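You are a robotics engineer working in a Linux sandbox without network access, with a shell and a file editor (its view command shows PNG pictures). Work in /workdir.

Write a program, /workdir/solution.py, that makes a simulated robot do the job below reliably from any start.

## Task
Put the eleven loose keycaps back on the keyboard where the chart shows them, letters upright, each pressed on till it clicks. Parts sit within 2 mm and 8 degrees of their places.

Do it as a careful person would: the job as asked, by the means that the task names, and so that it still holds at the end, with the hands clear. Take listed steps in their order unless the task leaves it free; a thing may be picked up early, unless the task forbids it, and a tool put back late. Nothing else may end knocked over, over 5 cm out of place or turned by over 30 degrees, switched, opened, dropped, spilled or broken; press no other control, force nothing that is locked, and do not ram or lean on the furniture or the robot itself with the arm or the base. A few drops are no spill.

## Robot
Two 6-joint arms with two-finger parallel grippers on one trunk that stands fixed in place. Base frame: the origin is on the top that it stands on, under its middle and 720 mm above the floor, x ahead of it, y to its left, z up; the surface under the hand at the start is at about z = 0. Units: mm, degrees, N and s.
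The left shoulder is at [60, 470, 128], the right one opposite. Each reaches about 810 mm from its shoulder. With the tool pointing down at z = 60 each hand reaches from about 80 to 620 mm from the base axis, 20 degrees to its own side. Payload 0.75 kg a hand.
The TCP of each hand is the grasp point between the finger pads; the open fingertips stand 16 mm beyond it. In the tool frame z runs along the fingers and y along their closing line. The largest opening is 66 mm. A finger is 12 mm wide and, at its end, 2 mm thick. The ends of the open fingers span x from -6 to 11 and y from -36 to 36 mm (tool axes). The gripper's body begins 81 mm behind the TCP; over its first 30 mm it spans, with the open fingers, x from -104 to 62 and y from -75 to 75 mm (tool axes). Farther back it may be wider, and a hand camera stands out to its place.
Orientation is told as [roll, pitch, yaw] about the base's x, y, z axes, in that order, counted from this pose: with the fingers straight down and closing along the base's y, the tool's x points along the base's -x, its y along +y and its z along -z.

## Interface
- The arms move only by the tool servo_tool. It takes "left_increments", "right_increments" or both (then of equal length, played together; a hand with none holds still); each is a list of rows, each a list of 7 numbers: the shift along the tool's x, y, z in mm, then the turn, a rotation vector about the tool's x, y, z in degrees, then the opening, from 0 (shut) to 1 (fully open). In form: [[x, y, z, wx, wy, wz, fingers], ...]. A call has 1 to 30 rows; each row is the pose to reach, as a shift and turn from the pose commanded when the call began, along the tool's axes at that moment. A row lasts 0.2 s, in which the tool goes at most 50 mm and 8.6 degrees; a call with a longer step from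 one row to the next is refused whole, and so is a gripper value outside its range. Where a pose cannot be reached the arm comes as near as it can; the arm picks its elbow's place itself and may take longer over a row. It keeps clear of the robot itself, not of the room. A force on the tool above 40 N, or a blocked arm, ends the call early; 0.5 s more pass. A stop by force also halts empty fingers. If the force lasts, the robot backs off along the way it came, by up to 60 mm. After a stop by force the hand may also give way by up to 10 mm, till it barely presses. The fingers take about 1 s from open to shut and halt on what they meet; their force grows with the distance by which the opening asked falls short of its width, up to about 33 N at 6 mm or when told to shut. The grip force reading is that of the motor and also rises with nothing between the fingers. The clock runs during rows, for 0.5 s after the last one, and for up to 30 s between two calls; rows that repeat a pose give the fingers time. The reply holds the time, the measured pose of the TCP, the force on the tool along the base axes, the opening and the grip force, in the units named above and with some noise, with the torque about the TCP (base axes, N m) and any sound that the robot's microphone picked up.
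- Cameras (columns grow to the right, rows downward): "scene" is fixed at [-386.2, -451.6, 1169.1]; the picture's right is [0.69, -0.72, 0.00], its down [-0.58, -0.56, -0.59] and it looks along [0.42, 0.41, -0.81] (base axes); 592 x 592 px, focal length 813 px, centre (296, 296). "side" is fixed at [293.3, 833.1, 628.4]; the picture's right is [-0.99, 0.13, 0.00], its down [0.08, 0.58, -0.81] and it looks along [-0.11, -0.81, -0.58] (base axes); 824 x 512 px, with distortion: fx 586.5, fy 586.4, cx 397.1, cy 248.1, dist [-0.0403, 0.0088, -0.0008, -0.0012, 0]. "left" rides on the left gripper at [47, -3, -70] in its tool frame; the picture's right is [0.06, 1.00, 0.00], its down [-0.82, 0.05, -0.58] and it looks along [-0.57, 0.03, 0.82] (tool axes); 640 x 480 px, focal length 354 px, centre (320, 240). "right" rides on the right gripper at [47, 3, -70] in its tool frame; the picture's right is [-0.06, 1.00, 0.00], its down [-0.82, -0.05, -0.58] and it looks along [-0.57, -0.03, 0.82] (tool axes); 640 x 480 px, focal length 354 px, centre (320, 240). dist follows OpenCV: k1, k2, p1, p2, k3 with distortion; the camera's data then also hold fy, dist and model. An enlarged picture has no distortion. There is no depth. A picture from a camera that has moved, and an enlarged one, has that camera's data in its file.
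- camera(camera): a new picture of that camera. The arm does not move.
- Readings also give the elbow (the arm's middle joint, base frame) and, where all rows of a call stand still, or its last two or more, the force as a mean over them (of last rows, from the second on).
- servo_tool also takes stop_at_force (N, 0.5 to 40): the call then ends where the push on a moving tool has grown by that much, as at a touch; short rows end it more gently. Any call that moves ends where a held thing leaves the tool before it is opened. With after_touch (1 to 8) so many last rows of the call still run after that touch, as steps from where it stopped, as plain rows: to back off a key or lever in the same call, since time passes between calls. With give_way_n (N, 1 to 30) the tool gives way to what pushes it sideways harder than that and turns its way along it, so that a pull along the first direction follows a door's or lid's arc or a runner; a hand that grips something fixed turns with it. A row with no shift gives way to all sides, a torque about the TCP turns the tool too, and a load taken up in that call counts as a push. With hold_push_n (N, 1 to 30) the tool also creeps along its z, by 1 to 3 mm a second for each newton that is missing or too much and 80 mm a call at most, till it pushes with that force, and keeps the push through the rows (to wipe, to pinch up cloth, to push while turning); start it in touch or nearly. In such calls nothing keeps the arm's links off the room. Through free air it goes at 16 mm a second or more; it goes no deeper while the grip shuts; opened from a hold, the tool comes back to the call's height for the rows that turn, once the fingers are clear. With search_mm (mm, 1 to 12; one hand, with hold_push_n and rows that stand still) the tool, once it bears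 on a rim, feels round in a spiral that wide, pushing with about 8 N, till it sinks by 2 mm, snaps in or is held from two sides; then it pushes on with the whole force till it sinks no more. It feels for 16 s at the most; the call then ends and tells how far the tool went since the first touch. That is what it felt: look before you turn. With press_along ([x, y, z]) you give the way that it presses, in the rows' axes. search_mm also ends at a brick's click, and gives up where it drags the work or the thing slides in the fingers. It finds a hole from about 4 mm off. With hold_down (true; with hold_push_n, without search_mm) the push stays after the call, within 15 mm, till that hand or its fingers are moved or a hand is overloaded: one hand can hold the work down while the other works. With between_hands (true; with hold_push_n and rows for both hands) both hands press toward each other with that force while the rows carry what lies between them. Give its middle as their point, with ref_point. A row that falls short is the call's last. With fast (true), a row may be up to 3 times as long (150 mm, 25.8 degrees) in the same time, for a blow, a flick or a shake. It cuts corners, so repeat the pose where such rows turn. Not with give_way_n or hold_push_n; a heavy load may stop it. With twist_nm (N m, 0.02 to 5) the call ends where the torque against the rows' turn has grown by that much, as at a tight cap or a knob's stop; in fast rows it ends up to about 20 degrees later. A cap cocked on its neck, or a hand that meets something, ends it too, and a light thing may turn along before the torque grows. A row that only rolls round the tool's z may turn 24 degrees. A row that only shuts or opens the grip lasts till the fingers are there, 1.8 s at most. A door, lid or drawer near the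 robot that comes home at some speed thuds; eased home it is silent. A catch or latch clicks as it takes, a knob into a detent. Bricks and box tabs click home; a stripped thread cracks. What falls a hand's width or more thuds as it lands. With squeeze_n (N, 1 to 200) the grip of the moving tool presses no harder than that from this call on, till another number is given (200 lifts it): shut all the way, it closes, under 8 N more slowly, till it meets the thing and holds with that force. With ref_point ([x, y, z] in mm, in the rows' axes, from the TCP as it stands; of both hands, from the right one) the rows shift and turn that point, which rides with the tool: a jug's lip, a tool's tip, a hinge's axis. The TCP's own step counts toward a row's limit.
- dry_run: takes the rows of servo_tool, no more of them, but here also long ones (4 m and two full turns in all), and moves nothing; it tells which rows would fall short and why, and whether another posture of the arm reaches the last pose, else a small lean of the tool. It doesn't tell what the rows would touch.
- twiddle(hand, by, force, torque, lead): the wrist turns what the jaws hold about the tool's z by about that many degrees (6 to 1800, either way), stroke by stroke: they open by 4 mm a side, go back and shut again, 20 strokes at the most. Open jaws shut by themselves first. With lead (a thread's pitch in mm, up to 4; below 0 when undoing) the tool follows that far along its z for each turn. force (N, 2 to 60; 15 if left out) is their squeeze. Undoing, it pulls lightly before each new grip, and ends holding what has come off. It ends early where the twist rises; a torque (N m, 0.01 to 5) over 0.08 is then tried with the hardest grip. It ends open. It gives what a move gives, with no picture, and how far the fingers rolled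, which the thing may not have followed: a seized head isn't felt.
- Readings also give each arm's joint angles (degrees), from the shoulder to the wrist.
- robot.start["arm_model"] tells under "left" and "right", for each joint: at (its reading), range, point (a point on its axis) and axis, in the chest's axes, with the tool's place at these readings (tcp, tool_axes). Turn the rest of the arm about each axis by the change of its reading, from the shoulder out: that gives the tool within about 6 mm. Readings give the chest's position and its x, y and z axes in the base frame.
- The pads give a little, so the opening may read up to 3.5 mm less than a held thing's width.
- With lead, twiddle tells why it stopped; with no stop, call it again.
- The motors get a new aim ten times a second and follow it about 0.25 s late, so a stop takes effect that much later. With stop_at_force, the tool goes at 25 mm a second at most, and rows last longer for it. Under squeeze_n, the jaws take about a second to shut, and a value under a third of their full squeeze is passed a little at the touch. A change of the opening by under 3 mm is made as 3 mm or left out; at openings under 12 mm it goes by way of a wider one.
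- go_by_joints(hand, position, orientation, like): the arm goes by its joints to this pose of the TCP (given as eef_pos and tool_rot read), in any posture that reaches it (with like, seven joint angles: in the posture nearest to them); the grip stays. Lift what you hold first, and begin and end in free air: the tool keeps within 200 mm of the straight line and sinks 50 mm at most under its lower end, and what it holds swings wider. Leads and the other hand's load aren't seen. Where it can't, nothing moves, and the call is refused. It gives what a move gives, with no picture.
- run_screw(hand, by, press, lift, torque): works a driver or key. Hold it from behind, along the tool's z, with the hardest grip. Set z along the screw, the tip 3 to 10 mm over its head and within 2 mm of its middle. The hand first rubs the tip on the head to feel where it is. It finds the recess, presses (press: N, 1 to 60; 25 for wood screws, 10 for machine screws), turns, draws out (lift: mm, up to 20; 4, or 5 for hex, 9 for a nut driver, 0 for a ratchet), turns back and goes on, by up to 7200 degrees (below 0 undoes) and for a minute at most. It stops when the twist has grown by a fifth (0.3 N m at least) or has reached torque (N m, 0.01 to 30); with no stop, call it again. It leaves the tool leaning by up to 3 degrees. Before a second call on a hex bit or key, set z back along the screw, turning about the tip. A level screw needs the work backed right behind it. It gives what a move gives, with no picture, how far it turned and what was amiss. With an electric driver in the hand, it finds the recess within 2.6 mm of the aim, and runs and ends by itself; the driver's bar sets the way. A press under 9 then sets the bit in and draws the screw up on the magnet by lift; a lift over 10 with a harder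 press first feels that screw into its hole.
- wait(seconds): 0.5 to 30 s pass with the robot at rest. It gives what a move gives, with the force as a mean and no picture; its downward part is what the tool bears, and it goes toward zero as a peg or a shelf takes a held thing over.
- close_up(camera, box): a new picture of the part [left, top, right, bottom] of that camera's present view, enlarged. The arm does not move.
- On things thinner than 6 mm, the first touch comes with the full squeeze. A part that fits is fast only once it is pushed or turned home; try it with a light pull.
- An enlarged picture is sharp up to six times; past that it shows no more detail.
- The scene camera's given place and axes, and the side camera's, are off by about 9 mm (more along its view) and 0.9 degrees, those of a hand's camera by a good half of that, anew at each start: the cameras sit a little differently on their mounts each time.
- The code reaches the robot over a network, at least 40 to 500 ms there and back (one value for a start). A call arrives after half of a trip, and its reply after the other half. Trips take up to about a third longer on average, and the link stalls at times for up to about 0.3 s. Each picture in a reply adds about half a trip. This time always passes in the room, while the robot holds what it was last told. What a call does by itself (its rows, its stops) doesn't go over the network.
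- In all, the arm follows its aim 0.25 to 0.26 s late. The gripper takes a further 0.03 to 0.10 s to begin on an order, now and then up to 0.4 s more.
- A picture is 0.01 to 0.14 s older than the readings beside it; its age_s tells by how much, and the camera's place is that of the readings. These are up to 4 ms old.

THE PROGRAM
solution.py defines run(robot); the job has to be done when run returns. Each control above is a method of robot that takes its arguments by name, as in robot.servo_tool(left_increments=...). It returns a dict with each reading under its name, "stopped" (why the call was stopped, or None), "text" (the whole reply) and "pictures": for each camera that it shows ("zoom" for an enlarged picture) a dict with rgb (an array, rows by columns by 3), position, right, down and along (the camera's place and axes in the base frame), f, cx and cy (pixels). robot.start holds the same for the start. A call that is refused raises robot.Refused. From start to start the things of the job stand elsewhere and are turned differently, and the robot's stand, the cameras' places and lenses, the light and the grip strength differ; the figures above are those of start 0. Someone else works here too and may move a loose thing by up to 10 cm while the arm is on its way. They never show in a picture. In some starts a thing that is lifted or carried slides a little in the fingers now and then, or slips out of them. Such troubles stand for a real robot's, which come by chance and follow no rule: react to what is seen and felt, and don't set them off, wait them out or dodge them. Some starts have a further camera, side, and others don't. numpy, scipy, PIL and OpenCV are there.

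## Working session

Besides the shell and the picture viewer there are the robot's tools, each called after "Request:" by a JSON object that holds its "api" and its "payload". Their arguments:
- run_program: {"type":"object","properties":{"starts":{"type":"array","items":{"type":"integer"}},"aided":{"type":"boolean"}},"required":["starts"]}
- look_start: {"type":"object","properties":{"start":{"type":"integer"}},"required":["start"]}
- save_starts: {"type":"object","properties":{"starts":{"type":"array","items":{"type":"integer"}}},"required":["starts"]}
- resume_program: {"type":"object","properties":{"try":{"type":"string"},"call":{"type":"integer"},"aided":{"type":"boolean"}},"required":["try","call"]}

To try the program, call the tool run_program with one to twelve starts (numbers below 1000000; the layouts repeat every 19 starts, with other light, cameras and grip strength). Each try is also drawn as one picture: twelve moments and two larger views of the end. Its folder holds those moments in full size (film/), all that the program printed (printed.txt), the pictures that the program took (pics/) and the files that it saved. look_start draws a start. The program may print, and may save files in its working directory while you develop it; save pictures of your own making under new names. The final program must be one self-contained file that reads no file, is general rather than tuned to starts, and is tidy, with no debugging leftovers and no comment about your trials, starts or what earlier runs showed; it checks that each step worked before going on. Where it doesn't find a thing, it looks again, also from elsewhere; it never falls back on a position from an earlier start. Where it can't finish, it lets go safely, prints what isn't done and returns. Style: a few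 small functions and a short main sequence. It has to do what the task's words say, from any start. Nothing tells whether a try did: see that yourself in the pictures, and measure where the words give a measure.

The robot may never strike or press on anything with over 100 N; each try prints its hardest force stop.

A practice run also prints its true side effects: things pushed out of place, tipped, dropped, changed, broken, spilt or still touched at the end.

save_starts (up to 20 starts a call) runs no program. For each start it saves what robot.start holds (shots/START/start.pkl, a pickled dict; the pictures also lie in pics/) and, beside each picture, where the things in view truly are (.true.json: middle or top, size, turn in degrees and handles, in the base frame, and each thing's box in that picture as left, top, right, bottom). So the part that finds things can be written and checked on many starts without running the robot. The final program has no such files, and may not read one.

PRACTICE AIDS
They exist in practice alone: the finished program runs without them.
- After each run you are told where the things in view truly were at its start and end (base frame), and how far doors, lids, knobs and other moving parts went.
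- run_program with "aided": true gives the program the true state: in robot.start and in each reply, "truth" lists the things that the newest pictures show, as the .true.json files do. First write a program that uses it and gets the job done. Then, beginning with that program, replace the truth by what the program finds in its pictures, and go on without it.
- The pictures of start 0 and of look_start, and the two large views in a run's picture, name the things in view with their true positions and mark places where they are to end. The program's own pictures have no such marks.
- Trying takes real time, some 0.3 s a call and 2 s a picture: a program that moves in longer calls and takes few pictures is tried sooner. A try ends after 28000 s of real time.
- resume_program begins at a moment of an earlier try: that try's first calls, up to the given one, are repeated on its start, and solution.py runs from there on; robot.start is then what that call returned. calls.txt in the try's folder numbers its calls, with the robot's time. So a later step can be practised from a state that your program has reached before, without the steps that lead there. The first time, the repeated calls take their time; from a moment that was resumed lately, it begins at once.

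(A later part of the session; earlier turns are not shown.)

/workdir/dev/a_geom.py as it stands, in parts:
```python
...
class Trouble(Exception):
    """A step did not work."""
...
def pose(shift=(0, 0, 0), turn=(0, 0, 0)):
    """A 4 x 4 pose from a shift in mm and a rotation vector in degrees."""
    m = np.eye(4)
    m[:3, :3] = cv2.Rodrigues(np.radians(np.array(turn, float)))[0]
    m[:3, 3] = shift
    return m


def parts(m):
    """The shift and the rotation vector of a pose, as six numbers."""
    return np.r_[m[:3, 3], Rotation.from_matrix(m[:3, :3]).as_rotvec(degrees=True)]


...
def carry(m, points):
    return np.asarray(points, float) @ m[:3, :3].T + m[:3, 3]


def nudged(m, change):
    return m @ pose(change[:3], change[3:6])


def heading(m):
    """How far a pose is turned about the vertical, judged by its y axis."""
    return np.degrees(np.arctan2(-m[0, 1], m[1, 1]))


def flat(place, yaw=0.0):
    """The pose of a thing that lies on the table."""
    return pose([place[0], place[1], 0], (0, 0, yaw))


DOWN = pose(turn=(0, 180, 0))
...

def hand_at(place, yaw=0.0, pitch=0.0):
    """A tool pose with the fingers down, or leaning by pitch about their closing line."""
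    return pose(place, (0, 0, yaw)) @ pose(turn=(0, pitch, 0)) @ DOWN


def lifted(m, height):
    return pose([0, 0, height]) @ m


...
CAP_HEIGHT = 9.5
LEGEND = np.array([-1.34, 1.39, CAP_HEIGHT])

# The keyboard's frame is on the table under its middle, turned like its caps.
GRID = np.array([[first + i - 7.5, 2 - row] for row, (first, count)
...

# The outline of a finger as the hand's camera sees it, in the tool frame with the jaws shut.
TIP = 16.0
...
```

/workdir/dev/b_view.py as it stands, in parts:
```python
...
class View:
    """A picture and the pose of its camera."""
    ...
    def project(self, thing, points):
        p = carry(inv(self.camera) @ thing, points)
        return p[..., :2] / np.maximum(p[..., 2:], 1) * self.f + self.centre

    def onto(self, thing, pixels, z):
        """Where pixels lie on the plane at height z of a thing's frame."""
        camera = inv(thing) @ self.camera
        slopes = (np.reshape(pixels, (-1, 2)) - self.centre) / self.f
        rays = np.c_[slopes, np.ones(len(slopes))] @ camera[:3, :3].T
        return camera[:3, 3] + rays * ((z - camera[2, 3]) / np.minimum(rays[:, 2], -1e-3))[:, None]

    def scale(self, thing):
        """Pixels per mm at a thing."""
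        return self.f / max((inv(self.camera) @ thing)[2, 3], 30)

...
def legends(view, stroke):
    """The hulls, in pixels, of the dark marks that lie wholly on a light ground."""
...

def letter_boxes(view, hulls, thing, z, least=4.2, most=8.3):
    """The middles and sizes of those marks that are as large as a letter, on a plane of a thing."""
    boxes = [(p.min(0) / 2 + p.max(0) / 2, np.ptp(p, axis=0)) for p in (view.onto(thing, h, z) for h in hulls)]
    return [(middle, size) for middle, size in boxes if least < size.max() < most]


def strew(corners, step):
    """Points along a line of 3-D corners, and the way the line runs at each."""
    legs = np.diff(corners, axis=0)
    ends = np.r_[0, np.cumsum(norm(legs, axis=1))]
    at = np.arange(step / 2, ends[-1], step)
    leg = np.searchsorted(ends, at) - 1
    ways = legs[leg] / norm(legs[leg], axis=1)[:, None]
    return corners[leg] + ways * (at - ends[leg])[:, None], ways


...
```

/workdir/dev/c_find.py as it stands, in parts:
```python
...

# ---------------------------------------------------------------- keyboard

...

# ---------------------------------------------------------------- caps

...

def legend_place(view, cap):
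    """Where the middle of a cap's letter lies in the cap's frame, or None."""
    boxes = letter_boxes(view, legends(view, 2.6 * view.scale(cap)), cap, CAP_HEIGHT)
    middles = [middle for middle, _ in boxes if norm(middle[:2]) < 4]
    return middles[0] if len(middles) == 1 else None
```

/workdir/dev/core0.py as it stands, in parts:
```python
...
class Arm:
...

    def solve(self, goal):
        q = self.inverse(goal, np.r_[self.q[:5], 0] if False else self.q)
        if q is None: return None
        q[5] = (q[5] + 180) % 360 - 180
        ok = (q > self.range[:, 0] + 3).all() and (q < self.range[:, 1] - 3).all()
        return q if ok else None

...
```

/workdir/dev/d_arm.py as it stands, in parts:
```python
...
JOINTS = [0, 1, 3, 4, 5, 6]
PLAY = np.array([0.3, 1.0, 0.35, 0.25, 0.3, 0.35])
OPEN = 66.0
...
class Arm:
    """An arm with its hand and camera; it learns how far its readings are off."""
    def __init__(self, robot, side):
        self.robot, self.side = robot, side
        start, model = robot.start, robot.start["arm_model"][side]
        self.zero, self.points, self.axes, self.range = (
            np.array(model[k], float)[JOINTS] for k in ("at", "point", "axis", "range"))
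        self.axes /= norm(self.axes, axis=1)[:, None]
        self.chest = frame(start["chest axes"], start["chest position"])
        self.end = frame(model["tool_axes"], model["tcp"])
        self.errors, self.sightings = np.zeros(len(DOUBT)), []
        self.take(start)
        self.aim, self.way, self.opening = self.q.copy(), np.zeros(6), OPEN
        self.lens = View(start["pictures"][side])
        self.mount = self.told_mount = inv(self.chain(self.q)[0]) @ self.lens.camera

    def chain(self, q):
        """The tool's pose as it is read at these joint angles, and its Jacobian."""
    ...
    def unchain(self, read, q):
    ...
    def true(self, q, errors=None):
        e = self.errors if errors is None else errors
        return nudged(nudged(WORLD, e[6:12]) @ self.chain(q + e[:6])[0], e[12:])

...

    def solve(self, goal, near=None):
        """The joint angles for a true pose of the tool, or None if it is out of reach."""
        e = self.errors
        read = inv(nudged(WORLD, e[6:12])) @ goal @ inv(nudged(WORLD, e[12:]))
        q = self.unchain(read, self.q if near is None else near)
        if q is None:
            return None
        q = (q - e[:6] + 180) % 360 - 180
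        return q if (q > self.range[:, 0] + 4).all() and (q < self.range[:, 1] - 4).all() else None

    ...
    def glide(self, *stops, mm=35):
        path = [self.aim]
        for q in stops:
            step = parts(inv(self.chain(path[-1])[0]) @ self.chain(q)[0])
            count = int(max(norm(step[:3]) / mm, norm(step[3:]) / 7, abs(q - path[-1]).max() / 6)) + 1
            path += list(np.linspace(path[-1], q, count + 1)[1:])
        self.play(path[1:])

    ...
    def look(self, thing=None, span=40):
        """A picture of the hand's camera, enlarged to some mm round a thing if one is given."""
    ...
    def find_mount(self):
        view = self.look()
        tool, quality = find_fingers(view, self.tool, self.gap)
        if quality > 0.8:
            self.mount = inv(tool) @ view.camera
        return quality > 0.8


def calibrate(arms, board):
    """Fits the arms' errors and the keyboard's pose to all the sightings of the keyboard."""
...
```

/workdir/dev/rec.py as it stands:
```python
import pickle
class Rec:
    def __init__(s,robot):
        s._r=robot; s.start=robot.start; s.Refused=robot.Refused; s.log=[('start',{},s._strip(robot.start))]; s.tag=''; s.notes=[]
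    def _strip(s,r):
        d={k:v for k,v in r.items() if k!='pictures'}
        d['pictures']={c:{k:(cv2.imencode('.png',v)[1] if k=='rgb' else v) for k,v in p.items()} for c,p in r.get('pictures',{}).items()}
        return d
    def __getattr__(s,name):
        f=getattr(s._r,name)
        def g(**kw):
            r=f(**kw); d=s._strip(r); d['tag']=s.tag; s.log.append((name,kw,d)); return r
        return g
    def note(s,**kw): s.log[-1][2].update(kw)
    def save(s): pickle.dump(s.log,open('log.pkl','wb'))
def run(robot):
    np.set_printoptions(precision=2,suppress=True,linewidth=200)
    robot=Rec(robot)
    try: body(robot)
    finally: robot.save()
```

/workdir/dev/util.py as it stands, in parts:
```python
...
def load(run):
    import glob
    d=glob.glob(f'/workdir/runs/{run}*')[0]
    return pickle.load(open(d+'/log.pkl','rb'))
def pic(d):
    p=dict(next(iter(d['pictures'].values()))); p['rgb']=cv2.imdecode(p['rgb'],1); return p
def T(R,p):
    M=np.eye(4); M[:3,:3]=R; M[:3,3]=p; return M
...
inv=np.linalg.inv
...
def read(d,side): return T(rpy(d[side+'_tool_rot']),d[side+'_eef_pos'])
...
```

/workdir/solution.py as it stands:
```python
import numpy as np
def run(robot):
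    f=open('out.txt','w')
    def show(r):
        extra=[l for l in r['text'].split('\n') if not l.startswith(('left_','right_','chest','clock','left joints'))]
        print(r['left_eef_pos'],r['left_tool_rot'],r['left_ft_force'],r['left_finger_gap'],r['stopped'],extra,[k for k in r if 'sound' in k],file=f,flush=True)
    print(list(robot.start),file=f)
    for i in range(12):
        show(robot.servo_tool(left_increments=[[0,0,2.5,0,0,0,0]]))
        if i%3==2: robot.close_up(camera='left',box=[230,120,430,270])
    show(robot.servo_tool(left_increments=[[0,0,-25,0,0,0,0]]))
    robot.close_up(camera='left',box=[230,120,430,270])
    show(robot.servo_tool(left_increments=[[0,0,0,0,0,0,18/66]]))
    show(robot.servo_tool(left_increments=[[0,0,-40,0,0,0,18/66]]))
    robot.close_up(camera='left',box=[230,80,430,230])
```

View /tmp/a.png

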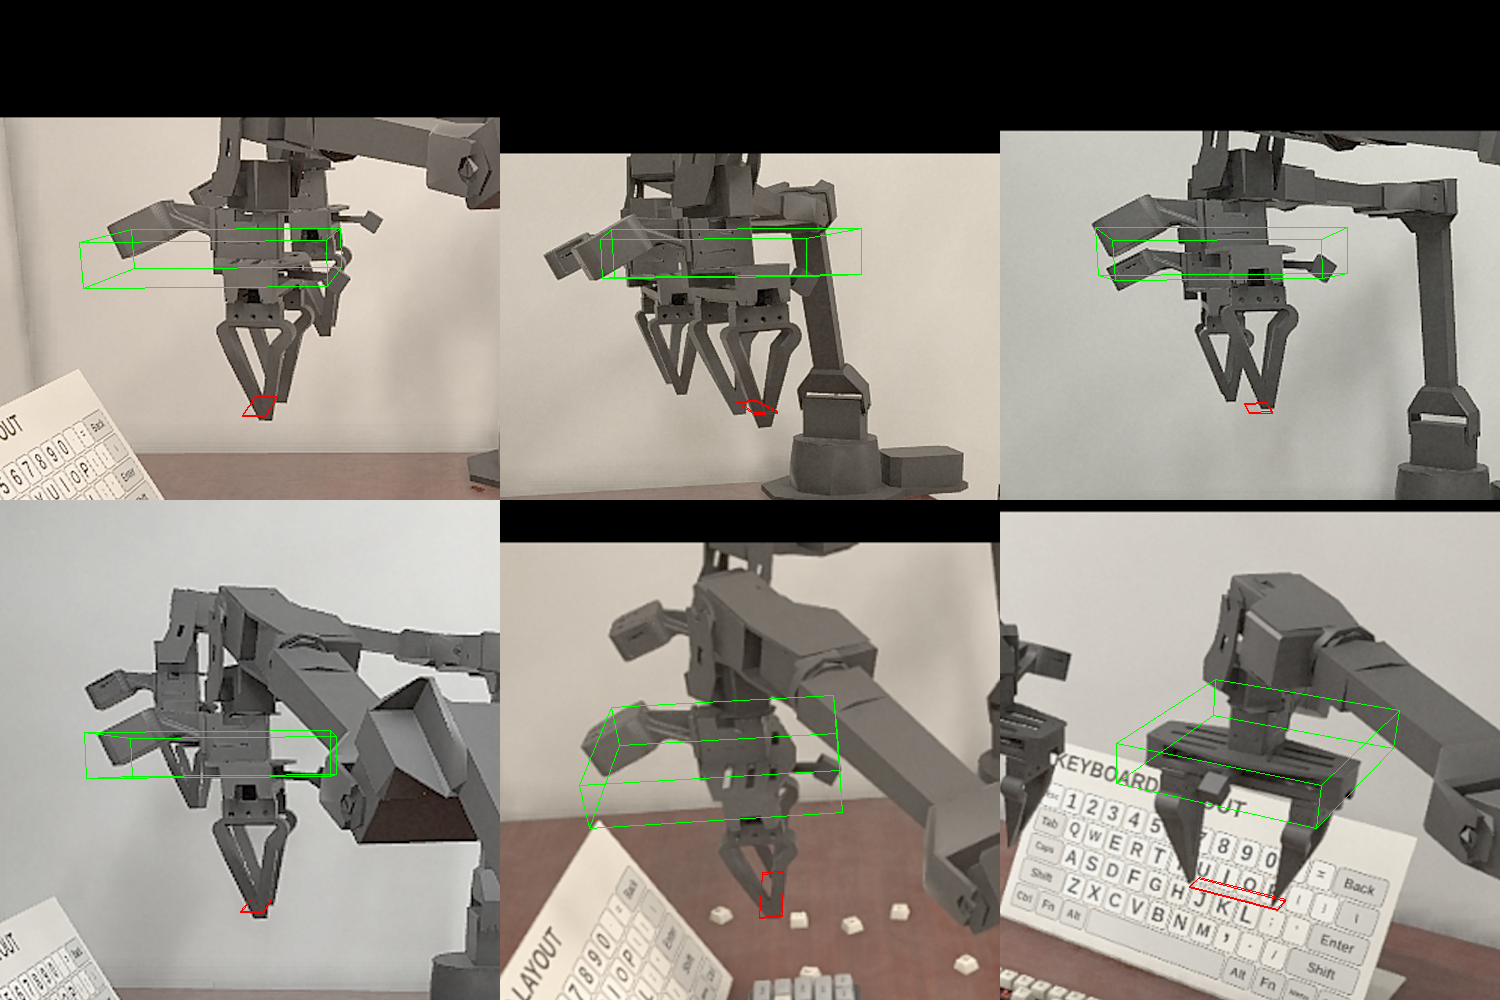

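```bash
cd /workdir/dev; mkdir -p old; cp a_geom.py b_view.py c_find.py d_arm.py old/; python3 - <<'E'
s=open('a_geom.py').read()
i=s.index("# The keyboard's frame"); j=s.index("# The outline of a finger")
s=s[:i]+'''# The places of the digit and letter keys, in key widths from the middle of the keyboard.
GRID = np.array([[first + i - 7.5, 2 - row, 0] for row, (first, count)
                 in enumerate([(1.5, 10), (2, 10), (2.25, 9), (2.75, 7)]) for i in range(count)])
# The keyboard's frame is level with the rims of its caps; the chart's frame is on its face.
SEATS, SEAT_HEIGHT = 19.05 * GRID, 22.25
SLIDER = np.array([0, 0, -0.25])
CELLS = 26.5 * GRID
CHART_FACE = pose([0, 0, 75], (60, 0, 0))

'''+s[j:]
open('a_geom.py','w').write(s)
s=open('b_view.py').read()
i=s.index("def letter_boxes"); j=s.index("def strew")
s=s[:i]+'''def mark_boxes(view, hulls, thing, z, least, most):
    """The middles and sizes of those marks on a plane of a thing that are of a given size."""
    if not hulls:
        return np.zeros((0, 3)), np.zeros((0, 3))
    points, firsts = view.onto(thing, np.concatenate(hulls), z), np.cumsum([0] + [len(h) for h in hulls[:-1]])
    low, high = np.minimum.reduceat(points, firsts), np.maximum.reduceat(points, firsts)
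    fit = ((high - low).max(1) > least) & ((high - low).max(1) < most)
    return (low + high)[fit] / 2, (high - low)[fit]


def glyph(view, thing, middle, size):
    """The ink of a letter, upright and at one size, as a unit vector."""
    steps = np.linspace(-0.7, 0.7, 96) * size.max()
    x, y = view.project(thing, middle + np.stack([*np.meshgrid(steps, -steps), np.zeros((96, 96))], -1)).T
    grey = map_coordinates(view.grey, [y.T, x.T], order=1, mode="nearest")
    ink = 1 - grey / np.maximum(cv2.morphologyEx(grey, cv2.MORPH_CLOSE, np.ones((31, 31))), 1)
    ink = cv2.GaussianBlur(ink, (0, 0), 2.5)[2::4, 2::4]
    return (ink - ink.mean()).ravel() / (norm(ink - ink.mean()) + 1e-9)


'''+s[j:]
open('b_view.py','w').write(s)
s=open('c_find.py').read()
i=s.index("# ---------------------------------------------------------------- keyboard"); j=s.index("# ---------------------------------------------------------------- caps")
s=s[:i]+'''# ---------------------------------------------------------------- keyboard and chart

def nearest(places, model, within):
    """Pairs of a place and a point of the model that lie within some distance of each other."""
    if len(places) == 0:
        return np.zeros((2, 0), int)
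    gaps = norm(places[:, None] - model, axis=2)
    best = gaps.argmin(0)
    paired = np.flatnonzero(gaps[best, range(len(model))] < within)
    return best[paired], paired


def key_places(view, thing, marks):
    """Where the keys lie that these marks are on; a mark is its pixel and its offset from the key."""
    return view.onto(thing, marks[:, :2], marks[:, 4]) - marks[:, 2:]


def vote(view, guesses, marks_on, model, reach):
    """The guesses, each shifted so that many marks fall on keys, the best first."""
    found, bins = [], np.arange(-reach - 1, reach + 2, 2)
    for guess in guesses:
        shifts = (key_places(view, guess, marks_on(guess)) - model[:, None]).reshape(-1, 3)
        votes = cv2.GaussianBlur(np.histogram2d(shifts[:, 0], shifts[:, 1], bins=(bins, bins))[0], (0, 0), 1.2,
                                 borderType=cv2.BORDER_CONSTANT)
        found.append((votes.max(), guess @ flat(bins[list(np.unravel_index(votes.argmax(), votes.shape))] + 1)))
    return [thing for _, thing in sorted(found, key=lambda f: -f[0])]


def fit_grid(view, guess, marks_on, model):
    """Refines the pose of a grid of keys; gives it with the keys that show a mark, and their marks."""
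    thing, change = guess, np.zeros(6)
    for within in (5, 4, 2.5, 1.2, 1.0):
        marks = marks_on(thing)
        seen, keys = nearest(key_places(view, thing, marks), model, within)
        if len(keys) < 6:
            return None
        marks = marks[seen]
        weight = np.where(marks[:, 4:] < 0, 0.4, 1)

        def miss(v):
            return (view.project(nudged(guess, v), model[keys] + marks[:, 2:]) - marks[:, :2]) * weight

        change = least_squares(lambda v: np.r_[miss(v).ravel(), v / [200, 200, 30, 3, 3, 30]], change,
                               loss="soft_l1", f_scale=0.5).x
        thing = nudged(guess, change)
    return thing, keys, marks


def search_grid(view, guesses, marks_on, model):
    """As fit_grid, from far off; None unless one way of laying the keys on the marks is plainly the best."""
    fits = [fit_grid(view, guess, marks_on, model) for guess in vote(view, guesses, marks_on, model, 200)[:4]]
    if not any(fits):
        return None
    thing = max(filter(None, fits), key=lambda fit: len(fit[1]))[0]
    places = key_places(view, thing, marks_on(thing))
    steps = np.unique(np.round(model[:, None] - model, 3).reshape(-1, 3), axis=0)
    counts = np.array([len(nearest(places - step, model, 1.5)[1]) for step in steps])
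    first, second = np.argsort(-counts)[:2]
    if counts[first] >= max(counts[second] + 2, 18):
        return fit_grid(view, thing @ pose(steps[first]), marks_on, model)


def marks_at(view, thing, points, offset):
    return np.c_[view.project(thing, points), np.tile(offset, (len(points), 1))]


def red_spots(view):
    """The hulls, in pixels, of the bright red patches."""
    red = view.smooth[..., 0] - view.smooth[..., 1:].mean(2)
    mask = np.uint8((red > 25) & (red > 0.48 * view.smooth[..., 0]))
    outlines = cv2.findContours(mask, cv2.RETR_LIST, cv2.CHAIN_APPROX_SIMPLE)[0]
    return [cv2.convexHull(o)[:, 0] for o in outlines if 6 < cv2.contourArea(o) < 5000]


def find_keyboard(view, board, wide=False):
    """The keyboard's pose, found from a guess; which keys show a letter; which a bare slider."""
    letters, spots = legends(view, max(7, 2.6 * view.f / (view.camera[2, 3] - SEAT_HEIGHT))), red_spots(view)

    def marks_on(thing):
        sliders, sizes = mark_boxes(view, spots, thing, SLIDER[2], 4.5, 9.2)
        return np.r_[marks_at(view, thing, mark_boxes(view, letters, thing, CAP_HEIGHT, 4.2, 8.3)[0], LEGEND),
                     marks_at(view, thing, sliders[sizes[:, :2].min(1) > 4.2], SLIDER)]

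    if wide:
        guesses = [lifted(board @ flat((0, 0), turn), z) for turn in range(-36, 37, 3) for z in range(-30, 31, 15)]
        fit = search_grid(view, guesses, marks_on, SEATS)
    else:
        fit = fit_grid(view, vote(view, [board], marks_on, SEATS, 9)[0], marks_on, SEATS)
    if fit:
        board, keys, marks = fit
        return board, set(keys[marks[:, 4] > 0].tolist()), set(keys[marks[:, 4] < 0].tolist())


def find_chart(view, board):
    """The pose of the chart that stands behind the keyboard, and the glyph that it shows for each key."""
    behind = [flat(carry(board, [0, back, 0]), heading(board) + turn) @ CHART_FACE
              for back in range(90, 400, 15) for turn in range(-28, 29, 4)]
    letters = legends(view, max(7, 5 * view.scale(behind[0])))

    def marks_on(thing):
        return marks_at(view, thing, mark_boxes(view, letters, thing, 0, 9, 20)[0], np.zeros(3))

    fit = search_grid(view, behind, marks_on, CELLS)
    if fit:
        middles, sizes = mark_boxes(view, letters, fit[0], 0, 9, 20)
        return fit[0], {key: glyph(view, fit[0], middles[i], sizes[i]) for i, key in zip(*nearest(middles, CELLS, 3))}


'''+s[j:]
i=s.index("def legend_place")
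s=s[:i]+'''def find_legend(view, cap):
    """The middle and the size of a cap's letter in the cap's frame, or None."""
    middles, sizes = mark_boxes(view, legends(view, 2.6 * view.scale(cap)), cap, CAP_HEIGHT, 4.2, 8.3)
    on = np.flatnonzero(norm(middles[:, :2], axis=1) < 5)
    return (middles[on[0]], sizes[on[0]]) if len(on) == 1 else None
'''
open('c_find.py','w').write(s)
E
cat > t6.py <<'E'
import util,pickle,sys,time,json
for f in ('a_geom','b_view','c_find','d_arm'): exec(open(f+'.py').read())
for n in range(19):
    st=pickle.load(open(f'../shots/{n}/start.pkl','rb')); T={t['name']:t for c in ('scene','left','right') for t in json.load(open(f'../shots/{n}/pics/000_{c}.true.json'))['things']}
    board=lifted(flat(T['keyboard']['centre'],-90),SEAT_HEIGHT); ch=flat(T['layout chart']['centre'],T['layout chart']['yaw'])
    for s in ('left','right'):
        v=View(st['pictures'][s]); t=time.time(); r=find_chart(v,board)
        if r: print(n,s,len(r[1]),parts(inv(ch)@r[0]),round(time.time()-t,2))
E
python3 t6.py
```

```text
4 left 28 [  3.82 -22.37  72.79  56.9    0.29   1.46] 1.04
```

```bash
cd /workdir/dev; cat > lay.py <<'E'
import re,json,numpy as np,glob,pickle
def layout(n):
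    T=json.load(open(f'/workdir/shots/{n}/pics/000_scene.true.json'))['things']
    caps=[t for t in T if t['name']=='keycap']; kb=[t for t in T if t['name']=='keyboard'][0]; ch=[t for t in T if t['name']=='layout chart'][0]
    return caps,kb,ch
if __name__=='__main__':
  for n in range(19):
    caps,kb,ch=layout(n); P=np.array([c['centre'][:2] for c in caps])
    d=np.linalg.norm(np.c_[P[:,0]-60,abs(P[:,1])-470],axis=1)
    print(n,len(caps),kb['centre'][:2],ch['centre'][:2],ch['yaw'],'shoulder',d.min().round(),d.max().round(),'pole',np.linalg.norm(P,axis=1).min().round(),'x',P[:,0].min(),P[:,0].max(),'|y|',abs(P[:,1]).min(),abs(P[:,1]).max())
E
python3 lay.py
```

```text
0 11 [342.0, 40.0] [512.0, 49.0] -98.0 shoulder 194.0 489.0 pole 230.0 x 137.0 533.0 |y| 142.0 353.0
1 11 [342.0, 40.0] [567.0, -17.0] -95.0 shoulder 228.0 473.0 pole 142.0 x 141.0 494.0 |y| 12.0 419.0
2 10 [342.0, 40.0] [555.0, -12.0] -96.0 shoulder 270.0 431.0 pole 160.0 x 103.0 436.0 |y| 123.0 444.0
3 11 [242.0, 40.0] [488.0, 83.0] -88.0 shoulder 226.0 430.0 pole 148.0 x 61.0 414.0 |y| 81.0 338.0
4 11 [192.0, 40.0] [388.0, 3.0] -102.0 shoulder 155.0 405.0 pole 102.0 x 52.0 335.0 |y| 65.0 379.0
5 11 [342.0, 40.0] [592.0, 15.0] -81.0 shoulder 241.0 529.0 pole 209.0 x 113.0 456.0 |y| 61.0 345.0
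6 11 [292.0, -10.0] [513.0, -51.0] -78.0 shoulder 252.0 441.0 pole 261.0 x 133.0 430.0 |y| 193.0 384.0
7 11 [292.0, -10.0] [453.0, -19.0] -90.0 shoulder 214.0 410.0 pole 201.0 x 165.0 390.0 |y| 81.0 454.0
8 11 [242.0, 40.0] [484.0, 52.0] -81.0 shoulder 136.0 435.0 pole 85.0 x 63.0 420.0 |y| 35.0 359.0
9 11 [342.0, 40.0] [577.0, 61.0] -81.0 shoulder 273.0 468.0 pole 232.0 x 216.0 499.0 |y| 86.0 358.0
10 11 [242.0, 40.0] [472.0, 23.0] -84.0 shoulder 216.0 520.0 pole 193.0 x 14.0 511.0 |y| 31.0 420.0
11 11 [242.0, 40.0] [495.0, -6.0] -82.0 shoulder 175.0 463.0 pole 218.0 x 40.0 473.0 |y| 140.0 392.0
12 11 [342.0, -60.0] [486.0, -63.0] -89.0 shoulder 198.0 541.0 pole 125.0 x 82.0 520.0 |y| 0.0 417.0
13 11 [242.0, -10.0] [450.0, 83.0] -89.0 shoulder 147.0 413.0 pole 209.0 x 90.0 374.0 |y| 169.0 453.0
14 11 [342.0, 40.0] [545.0, -21.0] -90.0 shoulder 269.0 491.0 pole 200.0 x 175.0 470.0 |y| 15.0 364.0
15 11 [242.0, 40.0] [429.0, 46.0] -93.0 shoulder 182.0 392.0 pole 145.0 x 37.0 345.0 |y| 89.0 380.0
16 11 [342.0, 40.0] [575.0, 5.0] -95.0 shoulder 259.0 599.0 pole 124.0 x 119.0 627.0 |y| 36.0 478.0
17 11 [342.0, 40.0] [576.0, 72.0] -86.0 shoulder 179.0 499.0 pole 189.0 x 157.0 457.0 |y| 74.0 401.0
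18 11 [342.0, 40.0] [568.0, 41.0] -96.0 shoulder 166.0 538.0 pole 178.0 x 133.0 477.0 |y| 68.0 381.0
```

```bash
cd /workdir/dev; python3 - <<'E'
s=open('a_geom.py').read()
i=s.index("def hand_at"); j=s.index("def lifted")
s=s[:i]+'''def hand_at(place, yaw=0.0, lean=0.0, back=0.0):
    """A tool pose that points at a place from some way back, down or leaning about the closing line."""
    return pose(place, (0, 0, yaw)) @ pose(turn=(0, -lean, 0)) @ DOWN @ pose([0, 0, -back])


'''+s[j:]
open('a_geom.py','w').write(s)
s=open('d_arm.py').read()
s=s.replace('PLAY = np.array([0.3, 1.0, 0.35, 0.25, 0.3, 0.35])','PLAY = np.array([0, 1.2, 0.2, 0, 0.15, 0])')
s=s.replace('''    def solve(self, goal, near=None):''','''    def solve(self, goal):''')
s=s.replace('''        q = self.unchain(read, self.q if near is None else near)
''','''        x, y, _ = read[:3, 3] - 200 * read[:3, 2] - self.points[0]
        waist = -np.degrees(np.arctan2(y, x)) * self.sign
        q = self.unchain(read, np.array([waist, 10, 80, 0, 90, waist + self.sign * heading(read)]))
''')
s=s.replace("        self.robot, self.side = robot, side\n","        self.robot, self.side, self.sign = robot, side, 1 if side == \"left\" else -1\n")
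open('d_arm.py','w').write(s)
E
cat > t7.py <<'E'
import util,pickle,sys,time,json
for f in ('a_geom','b_view','c_find','d_arm'): exec(open(f+'.py').read())
class R: pass
r=R(); r.start=pickle.load(open(f'../shots/0/start.pkl','rb'))
for s in ('left','right'):
    a=Arm(r,s); print(a.axes,a.points,a.range)
    for p,yaw,lean in (((350,46,217),0,0),((350,46,217),40,0),((100,200,60),-90,0),((600,300,60),170,0),((200,100,240),0,40),((40,230,250),0,0),((627,278,22),-20,0),((627,278,22),-20,15)):
        t=time.time(); print(a.solve(hand_at(np.multiply(p,[1,a.sign,1]),yaw*a.sign,lean)),round(time.time()-t,4))
for n in range(19):
    st=pickle.load(open(f'../shots/{n}/start.pkl','rb')); print(st['left_eef_pos'],st['right_eef_pos'],st['chest position'],end=' | ')
E
python3 t7.py
```

```text
[[ 0.    0.   -1.  ]
 [ 0.83  0.56  0.  ]
 [ 0.83  0.56  0.  ]
 [-0.54  0.79 -0.29]
 [ 0.83  0.56 -0.  ]
 [ 0.01 -0.01  1.  ]] [[ 60.  470.  -48. ]
 [ 60.  470.    0. ]
 [189.5 280.8 202.5]
 [297.8 122.8 260. ]
 [351.9  43.8 288.8]
 [350.7  45.2 184.1]] [[-175.  175.]
 [-104.   70.]
 [   2.  178.]
 [-175.  175.]
 [-105.  126.]
 [-175.  175.]]
[ 55.64  36.2   37.98   0.04 105.84  55.59] 0.0071
[ 55.64  36.19  38.     0.05 105.81  95.59] 0.0063
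[ 81.57  -5.96 131.15  -0.01  54.86  -8.48] 0.0063
None 0.0064
[ 88.2    2.42  93.74 -40.19  84.12  92.53] 0.0062
[ 94.75 -22.18 108.09   0.04  94.09  94.7 ] 0.0061
None 0.0359
[18.6  46.09 59.03  0.42 59.93 -1.62] 0.0062
[[ 0.    0.    1.  ]
 [-0.66  0.75  0.  ]
 [-0.66  0.75  0.  ]
 [ 0.75  0.66  0.02]
 [-0.66  0.75  0.  ]
 [-0.01 -0.01 -1.  ]] [[  60.  -470.   -48. ]
 [  60.  -470.     0. ]
 [ 142.2 -397.6  285.6]
 [ 292.3 -265.5  288.9]
 [ 367.4 -199.4  290.5]
 [ 366.  -200.3  185.7]] [[-175.  175.]
 [-104.   70.]
 [   2.  178.]
 [-175.  175.]
 [-105.  126.]
 [-175.  175.]]
[ 55.62  36.08  38.21   0.03 105.74  55.58] 0.006
[ 55.61  36.07  38.22   0.04 105.71  95.58] 0.0059
[ 81.58  -6.04 131.23  -0.01  54.85  -8.46] 0.0058
None 0.0059
[ 88.2    2.35  93.85 -40.19  84.11  92.57] 0.006
[ 94.76 -22.26 108.16   0.04  94.1   94.72] 0.0055
None 0.032
[18.57 46.06 59.09  0.42 59.91 -1.64] 0.0063
[350.0, 46.3, 217.2] [364.9, -201.1, 219.0] [0.0, 0.2, 128.0] | [338.9, 95.5, 218.3] [317.8, -155.0, 241.6] [0.1, 0.1, 128.1] | [346.8, 63.2, 216.9] [311.7, -166.0, 289.3] [0.1, -0.0, 128.0] | [350.3, 35.2, 216.8] [302.2, -289.6, 338.8] [-0.1, 0.0, 128.0] | [351.1, 32.4, 217.0] [277.0, -219.1, 310.0] [-0.0, -0.0, 128.1] | [319.8, 147.4, 217.9] [337.6, -101.3, 217.4] [-0.0, 0.1, 128.2] | [285.9, 39.9, 269.3] [305.7, -285.7, 329.2] [0.1, 0.1, 128.1] | [287.9, 17.8, 216.6] [336.3, -247.7, 259.6] [0.1, -0.1, 128.1] | [345.5, 70.5, 217.1] [354.7, -219.5, 239.1] [0.1, -0.2, 128.2] | [338.5, 98.4, 240.9] [356.7, -216.2, 219.1] [0.1, -0.1, 128.0] | [342.9, 79.1, 217.5] [334.9, -248.5, 244.9] [0.0, -0.0, 128.2] | [287.3, 21.3, 217.6] [329.7, -255.8, 291.2] [0.0, -0.1, 127.9] | [287.9, -7.2, 216.2] [400.4, -446.6, 274.4] [-0.0, 0.0, 128.1] | [288.7, -6.1, 216.4] [312.6, -439.4, 253.1] [-0.1,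 -0.1, 127.9] | [330.8, 123.3, 267.1] [368.8, -194.8, 218.6] [0.0, -0.3, 128.1] | [345.6, 67.6, 216.8] [320.7, -267.8, 281.3] [0.1, 0.0, 128.0] | [333.6, 112.2, 217.8] [324.3, -139.1, 248.0] [-0.0, 0.1, 128.0] | [345.7, 67.7, 217.2] [283.2, -211.6, 314.2] [0.0, 0.1, 127.9] | [342.8, 79.0, 217.4] [410.8, -284.5, 219.1] [0.3, -0.0, 128.2] | 
```

```bash
cd /workdir/dev; cat > e_room.py <<'E'


# ---------------------------------------------------------------- clearance

def block(low, high):
    """Points that fill a box."""
    return np.stack(np.meshgrid(*[np.linspace(a, b, int((b - a) / 16) + 2) for a, b in zip(low, high)]), -1).reshape(-1, 3)


# The hand behind its fingers, in the tool frame: rail, bracket, camera and wrist.
HAND = np.concatenate([block((-28, -76, -105), (28, 76, -60)), block((-106, -26, -138), (0, 26, -85)),
                       block((0, -14, -105), (64, 14, -68)), block((-32, -32, -230), (32, 32, -105))])
ABOVE_KEYS = 80


class Room:
    """The things that the hands keep clear of."""

    def __init__(self):
        self.board = self.chart = None

    def distance(self, points):
        """How far each point is from the trunk, the keyboard and the chart with its prop."""
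        gaps = [norm(points[:, :2], axis=1) - 45]
        if self.board is not None:
            gaps.append((abs(carry(inv(self.board), points)) - [149, 54, CAP_HEIGHT]).max(1))
        if self.chart is not None:
            x, y, z = carry(inv(self.chart), points).T
            gaps.append(np.max([abs(x) - 212, z, y - 125, -0.3 * y - 0.95 * z - 130], axis=0))
        return np.min(gaps, axis=0)

    def clearance(self, tool, opening):
        back = np.linspace(0, 76, 7)
        finger = np.c_[np.minimum(6 + 0.36 * back, 27), opening / 2 + np.minimum(2 + 0.47 * back, 30), TIP - back]
        points = carry(tool, np.concatenate([HAND] + [finger * [x, y, 1] for x in (-1, 0, 1) for y in (-1, 1)]))
        return min(self.distance(points).min(), points[:len(HAND), 2].min())

    def passable(self, arm, stops):
        for i, (a, b) in enumerate(zip(stops, stops[1:])):
            gaps = [self.clearance(arm.true(q), arm.opening) for q in np.linspace(a, b, int(abs(b - a).max() / 3) + 2)]
            if min(gaps) < min(17, gaps[0], gaps[-1]) - 2 or (i > 0 and gaps[0] < 6 and abs(a - stops[-1]).max() > 0.1):
                return False
        return True

    def travel(self, arm, goal):
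        """Takes a hand to a pose by a way that is clear."""
        def raised(m, height):
            return lifted(m, max(height - m[2, 3], 0))

        here = arm.tool
        routes = [[raised(here, z), raised(goal, z), goal] for z in (ABOVE_KEYS, 130, 190, 240)]
        routes += [[raised(here, z), hand_at([x, y * arm.sign, top], heading(like)), raised(goal, z), goal]
                   for z, top in ((ABOVE_KEYS, ABOVE_KEYS), (ABOVE_KEYS, 230), (0, ABOVE_KEYS))
                   for x, y in ((250, 300), (380, 380), (170, 150)) for like in (here, goal)]
        for route in routes:
            stops = [arm.solve(m) for m in route]
            if all(q is not None for q in stops) and self.passable(arm, [arm.q] + stops):
                return arm.glide(*stops)
        raise Trouble(f"the {arm.side} hand has no clear way to {goal[:3, 3].round()}")
E
python3 - <<'E'
s=open('d_arm.py').read()
s=s.replace('''            step = parts(inv(self.chain(path[-1])[0]) @ self.chain(q)[0])
''','''            step = parts(inv(self.chain(path[-1])[0]) @ self.chain(q)[0])
''')
open('d_arm.py','w').write(s)
E
cat > x4.py <<'E'
LOG=open('out.txt','w')
def say(*a): print(*a,file=LOG,flush=True)
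def park(room,a): room.travel(a,hand_at([230,420*a.sign,250]))
def body(robot):
    arms=[Arm(robot,s) for s in ('left','right')]; room=Room()
    for a in arms[::-1]:
        park(room,a); robot.tag='mount'; say('mount',a.find_mount(),parts(inv(a.told_mount)@a.mount))
    for a in arms:
        robot.tag='search'
        for x in (270,340,200):
            room.travel(a,hand_at([x,20*a.sign,235])); v=a.look(); robot.note(camera=v.camera)
            r=find_keyboard(v,pose([x,0,SEAT_HEIGHT],(0,0,-90)),True); say(x,r and (len(r[1]),len(r[2]),parts(r[0])))
            if r: break
        if not r: continue
        if room.board is None: room.board=lifted(flat(r[0][:2,3],heading(r[0])),SEAT_HEIGHT)
        a.sightings.append((a.q,inv(v.camera)@r[0])); room.board=calibrate(arms,room.board); robot.tag='cal'
        for p,yaw,back in (((-40,0,0),0,170),((-20,0,0),-90,130),((-60,-10,0),90,130),((20,0,0),45,130),((-30,0,0),-170,130)):
            M=hand_at(carry(room.board,np.multiply(p,[a.sign,1,1])+[-25,0,0]),yaw*a.sign,0,back)
            if a.solve(M) is None or room.clearance(M,66)<20: say('skip',p); continue
            room.travel(a,M); v=a.look(); robot.note(camera=v.camera); r=find_keyboard(v,room.board)
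            if r is None: say('no kb',p); continue
            say(p,len(r[1]),len(r[2]),parts(inv(room.board)@r[0]))
            a.sightings.append((a.q,inv(v.camera)@r[0])); room.board=calibrate(arms,room.board)
        say('board',parts(room.board),a.errors)
        robot.tag='chart'
        for back in (190,130,260):
            M=hand_at(carry(room.board,[-25,back,53]),0,38,215)@pose([20,0,0])
            if a.solve(M) is None or room.clearance(M,66)<15: say('skip chart',back,parts(M)); continue
            room.travel(a,M); v=a.look(); robot.note(camera=v.camera,board=room.board); r=find_chart(v,room.board); say('chart',back,r and (len(r[1]),parts(r[0])))
            if r: room.chart=r[0]
        robot.tag='survey'
        for x in (40,170,300,430,560):
            M=hand_at([x,230*a.sign,0],0,max(0,(x-300)/10),260)@pose([20,0,0])
            room.travel(a,M); v=a.look(); robot.note(camera=v.camera,board=room.board,chart=room.chart,tool=a.tool)
        park(room,a)
E
cat a_geom.py b_view.py c_find.py d_arm.py e_room.py rec.py x4.py > ../solution.py
```

```text
(no output)
```

Request:
{"api": "run_program", "payload": {"starts": [4,12,8,16], "aided": true}}

```text
start 4: the program crashed; ended at 16 s after 6 calls; force stops 0; side effects: none; picture: runs/009_start4/film.png
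truly, at the start (base frame, mm): keycap middle [70.0, -182.0, 5.0], turned -27.0 degrees; keycap middle [254.0, 379.0, 5.0], turned -135.0 degrees; keycap middle [136.0, 335.0, 5.0], turned -114.0 degrees; keycap middle [78.0, -65.0, 5.0], turned 86.0 degrees; keycap middle [335.0, -299.0, 5.0], turned -128.0 degrees; keycap middle [319.0, 283.0, 5.0], turned -164.0 degrees; keycap middle [140.0, -309.0, 5.0], turned -135.0 degrees; keycap middle [71.0, 250.0, 5.0], turned 99.0 degrees; keycap middle [119.0, 227.0, 5.0], turned -104.0 degrees; keycap middle [267.0, -288.0, 5.0], turned 68.0 degrees; keycap middle [52.0, -134.0, 5.0], turned -77.0 degrees; layout chart middle [388.0, 3.0, 89.0], turned -102.0 degrees; keyboard middle [192.0, 40.0, 16.0], turned -90.0 degrees
truly, at the end (base frame, mm): keycap middle [70.0, -182.0, 5.0], turned -27.0 degrees; keycap middle [254.0, 379.0, 5.0], turned -135.0 degrees; keycap middle [136.0, 335.0, 5.0], turned -114.0 degrees; keycap middle [78.0, -65.0, 5.0], turned 86.0 degrees; keycap middle [335.0, -299.0, 5.0], turned -128.0 degrees; keycap middle [319.0, 283.0, 5.0], turned -164.0 degrees; keycap middle [140.0, -309.0, 5.0], turned -135.0 degrees; keycap middle [71.0, 250.0, 5.0], turned 99.0 degrees; keycap middle [119.0, 227.0, 5.0], turned -104.0 degrees; keycap middle [267.0, -288.0, 5.0], turned 68.0 degrees; keycap middle [52.0, -134.0, 5.0], turned -77.0 degrees; layout chart middle [388.0, 3.0, 89.0], turned -102.0 degrees; keyboard middle [192.0, 40.0, 16.0], turned -90.0 degrees
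Traceback (most recent call last):
  File "solution.py", line 636, in run
    try: body(robot)
         ~~~~^^^^^^^
  File "solution.py", line 648, in body
    room.travel(a,hand_at([x,20*a.sign,235])); v=a.look(); robot.note(camera=v.camera)
    ~~~~~~~~~~~^^^^^^^^^^^^^^^^^^^^^^^^^^^^^^
  File "solution.py", line 617, in travel
    raise Trouble(f"the {arm.side} hand has no clear way to {goal[:3, 3].round()}")
<run_path>.Trouble: the left hand has no clear way to [340.  20. 235.]

start 12: the program crashed; ended at 13 s after 6 calls; force stops 0; side effects: none; picture: runs/009_start12/film.png
truly, at the start (base frame, mm): keycap middle [82.0, -273.0, 5.0], turned 82.0 degrees; keycap middle [520.0, 186.0, 5.0], turned -173.0 degrees; keycap middle [317.0, 326.0, 5.0], turned -131.0 degrees; keycap middle [384.0, -264.0, 5.0], turned -98.0 degrees; keycap middle [424.0, -394.0, 5.0], turned -76.0 degrees; keycap middle [404.0, 211.0, 5.0], turned 154.0 degrees; keycap middle [299.0, -391.0, 5.0], turned 27.0 degrees; keycap middle [166.0, 154.0, 5.0], turned 132.0 degrees; keycap middle [125.0, 0.0, 5.0], turned 43.0 degrees; keycap middle [356.0, -417.0, 5.0], turned 83.0 degrees; keycap middle [247.0, -135.0, 5.0], turned -78.0 degrees; keyboard middle [342.0, -60.0, 16.0], turned -90.0 degrees; layout chart middle [486.0, -63.0, 89.0], turned -89.0 degrees
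truly, at the end (base frame, mm): keycap middle [82.0, -273.0, 5.0], turned 82.0 degrees; keycap middle [520.0, 186.0, 5.0], turned -173.0 degrees; keycap middle [317.0, 326.0, 5.0], turned -131.0 degrees; keycap middle [384.0, -264.0, 5.0], turned -98.0 degrees; keycap middle [424.0, -394.0, 5.0], turned -76.0 degrees; keycap middle [404.0, 211.0, 5.0], turned 154.0 degrees; keycap middle [299.0, -391.0, 5.0], turned 27.0 degrees; keycap middle [166.0, 154.0, 5.0], turned 132.0 degrees; keycap middle [125.0, 0.0, 5.0], turned 43.0 degrees; keycap middle [356.0, -417.0, 5.0], turned 83.0 degrees; keycap middle [247.0, -135.0, 5.0], turned -78.0 degrees; keyboard middle [342.0, -60.0, 16.0], turned -90.0 degrees; layout chart middle [486.0, -63.0, 89.0], turned -89.0 degrees
Traceback (most recent call last):
  File "solution.py", line 636, in run
    try: body(robot)
         ~~~~^^^^^^^
  File "solution.py", line 648, in body
    room.travel(a,hand_at([x,20*a.sign,235])); v=a.look(); robot.note(camera=v.camera)
    ~~~~~~~~~~~^^^^^^^^^^^^^^^^^^^^^^^^^^^^^^
  File "solution.py", line 617, in travel
    raise Trouble(f"the {arm.side} hand has no clear way to {goal[:3, 3].round()}")
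<run_path>.Trouble: the left hand has no clear way to [340.  20. 235.]

start 8: the program crashed; ended at 13 s after 6 calls; force stops 0; side effects: none; picture: runs/009_start8/film.png
truly, at the start (base frame, mm): keycap middle [203.0, -239.0, 5.0], turned -40.0 degrees; keycap middle [420.0, 359.0, 5.0], turned -40.0 degrees; keycap middle [110.0, 344.0, 5.0], turned 72.0 degrees; keycap middle [252.0, -157.0, 5.0], turned -116.0 degrees; keycap middle [333.0, -158.0, 5.0], turned -38.0 degrees; keycap middle [333.0, 263.0, 5.0], turned -134.0 degrees; keycap middle [146.0, -327.0, 5.0], turned -103.0 degrees; keycap middle [200.0, 300.0, 5.0], turned -64.0 degrees; keycap middle [63.0, 129.0, 5.0], turned 144.0 degrees; keycap middle [307.0, -203.0, 5.0], turned 90.0 degrees; keycap middle [78.0, -35.0, 5.0], turned -130.0 degrees; layout chart middle [484.0, 52.0, 89.0], turned -81.0 degrees; keyboard middle [242.0, 40.0, 16.0], turned -90.0 degrees
truly, at the end (base frame, mm): keycap middle [203.0, -239.0, 5.0], turned -40.0 degrees; keycap middle [420.0, 359.0, 5.0], turned -40.0 degrees; keycap middle [110.0, 344.0, 5.0], turned 72.0 degrees; keycap middle [252.0, -157.0, 5.0], turned -116.0 degrees; keycap middle [333.0, -158.0, 5.0], turned -38.0 degrees; keycap middle [333.0, 263.0, 5.0], turned -134.0 degrees; keycap middle [146.0, -327.0, 5.0], turned -103.0 degrees; keycap middle [200.0, 300.0, 5.0], turned -64.0 degrees; keycap middle [63.0, 129.0, 5.0], turned 144.0 degrees; keycap middle [307.0, -203.0, 5.0], turned 90.0 degrees; keycap middle [78.0, -35.0, 5.0], turned -130.0 degrees; keyboard middle [242.0, 40.0, 16.0], turned -90.0 degrees; layout chart middle [484.0, 52.0, 89.0], turned -81.0 degrees
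Traceback (most recent call last):
  File "solution.py", line 636, in run
    try: body(robot)
         ~~~~^^^^^^^
  File "solution.py", line 648, in body
    room.travel(a,hand_at([x,20*a.sign,235])); v=a.look(); robot.note(camera=v.camera)
    ~~~~~~~~~~~^^^^^^^^^^^^^^^^^^^^^^^^^^^^^^
  File "solution.py", line 617, in travel
    raise Trouble(f"the {arm.side} hand has no clear way to {goal[:3, 3].round()}")
<run_path>.Trouble: the left hand has no clear way to [340.  20. 235.]

start 16: the program crashed; ended at 14 s after 6 calls; force stops 0; side effects: none; picture: runs/009_start16/film.png
truly, at the start (base frame, mm): keycap middle [119.0, -81.0, 5.0], turned -68.0 degrees; keycap middle [337.0, 478.0, 5.0], turned 70.0 degrees; keycap middle [212.0, 260.0, 5.0], turned 31.0 degrees; keycap middle [293.0, -177.0, 5.0], turned -67.0 degrees; keycap middle [627.0, -278.0, 5.0], turned -37.0 degrees; keycap middle [429.0, 364.0, 5.0], turned -106.0 degrees; keycap middle [386.0, -257.0, 5.0], turned -73.0 degrees; keycap middle [368.0, 252.0, 5.0], turned -154.0 degrees; keycap middle [196.0, 207.0, 5.0], turned -165.0 degrees; keycap middle [414.0, -160.0, 5.0], turned -89.0 degrees; keycap middle [119.0, -36.0, 5.0], turned -117.0 degrees; keyboard middle [342.0, 40.0, 16.0], turned -90.0 degrees; layout chart middle [575.0, 5.0, 89.0], turned -95.0 degrees
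truly, at the end (base frame, mm): keycap middle [119.0, -81.0, 5.0], turned -68.0 degrees; keycap middle [337.0, 478.0, 5.0], turned 70.0 degrees; keycap middle [212.0, 260.0, 5.0], turned 31.0 degrees; keycap middle [293.0, -177.0, 5.0], turned -67.0 degrees; keycap middle [627.0, -278.0, 5.0], turned -37.0 degrees; keycap middle [429.0, 364.0, 5.0], turned -106.0 degrees; keycap middle [386.0, -257.0, 5.0], turned -73.0 degrees; keycap middle [368.0, 252.0, 5.0], turned -154.0 degrees; keycap middle [196.0, 207.0, 5.0], turned -165.0 degrees; keycap middle [414.0, -160.0, 5.0], turned -89.0 degrees; keycap middle [119.0, -36.0, 5.0], turned -117.0 degrees; keyboard middle [342.0, 40.0, 16.0], turned -90.0 degrees; layout chart middle [575.0, 5.0, 89.0], turned -95.0 degrees
Traceback (most recent call last):
  File "solution.py", line 636, in run
    try: body(robot)
         ~~~~^^^^^^^
  File "solution.py", line 648, in body
    room.travel(a,hand_at([x,20*a.sign,235])); v=a.look(); robot.note(camera=v.camera)
    ~~~~~~~~~~~^^^^^^^^^^^^^^^^^^^^^^^^^^^^^^
  File "solution.py", line 617, in travel
    raise Trouble(f"the {arm.side} hand has no clear way to {goal[:3, 3].round()}")
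<run_path>.Trouble: the left hand has no clear way to [340.  20. 235.]
```

```bash
cd /workdir/runs; for d in 009*; do echo $d; cat $d/out.txt; done
```

```text
009_start12
mount True [1.09 4.72 2.71 0.03 0.13 0.07]
mount True [-1.07  3.97  1.72  0.19  0.09 -0.18]
270 None
009_start16
mount True [ 1.72  6.1  -6.3   0.05 -0.29 -0.38]
mount True [-0.91  2.42  3.08  0.14  0.41 -0.26]
270 None
009_start4
mount True [-1.4   1.48  8.1   0.15 -0.23  0.07]
mount True [ 5.36  7.03 -6.44  0.15 -0.07  0.6 ]
270 None
009_start8
mount True [ 1.78 12.61 -1.6  -0.17 -0.68  0.34]
mount True [-1.27  0.78 15.48  0.07  0.13  0.04]
270 None
```

```bash
cd /workdir/dev; cat > t8.py <<'E'
import util,pickle,sys,time,json
for f in ('a_geom','b_view','c_find','d_arm'): exec(open(f+'.py').read())
ims=[]
for n in (4,8,12,16):
    L=util.load(f'009_start{n}'); d=[d for k,_,d in L if d.get('tag')=='search' and k=='camera'][0]; p=util.pic(d); v=View(p,d['camera']); im=p['rgb'][...,::-1].copy()
    board=pose([270,0,22],(0,0,-90))
    letters, spots = legends(v, max(7, 2.6 * v.f / (v.camera[2, 3] - SEAT_HEIGHT))), red_spots(v)
    for h in letters: cv2.polylines(im,[np.int32(h)],True,(255,0,0))
    for h in spots: cv2.polylines(im,[np.int32(h)],True,(0,255,255))
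    for u in v.project(board,mark_boxes(v, letters, board, CAP_HEIGHT, 4.2, 8.3)[0]): cv2.circle(im,np.int32(u),2,(0,255,0),-1)
    ims.append(im)
cv2.imwrite('/tmp/a.png',np.vstack([np.hstack(ims[:2]),np.hstack(ims[2:])]))
E
python3 t8.py
```

```text
(no output)
```

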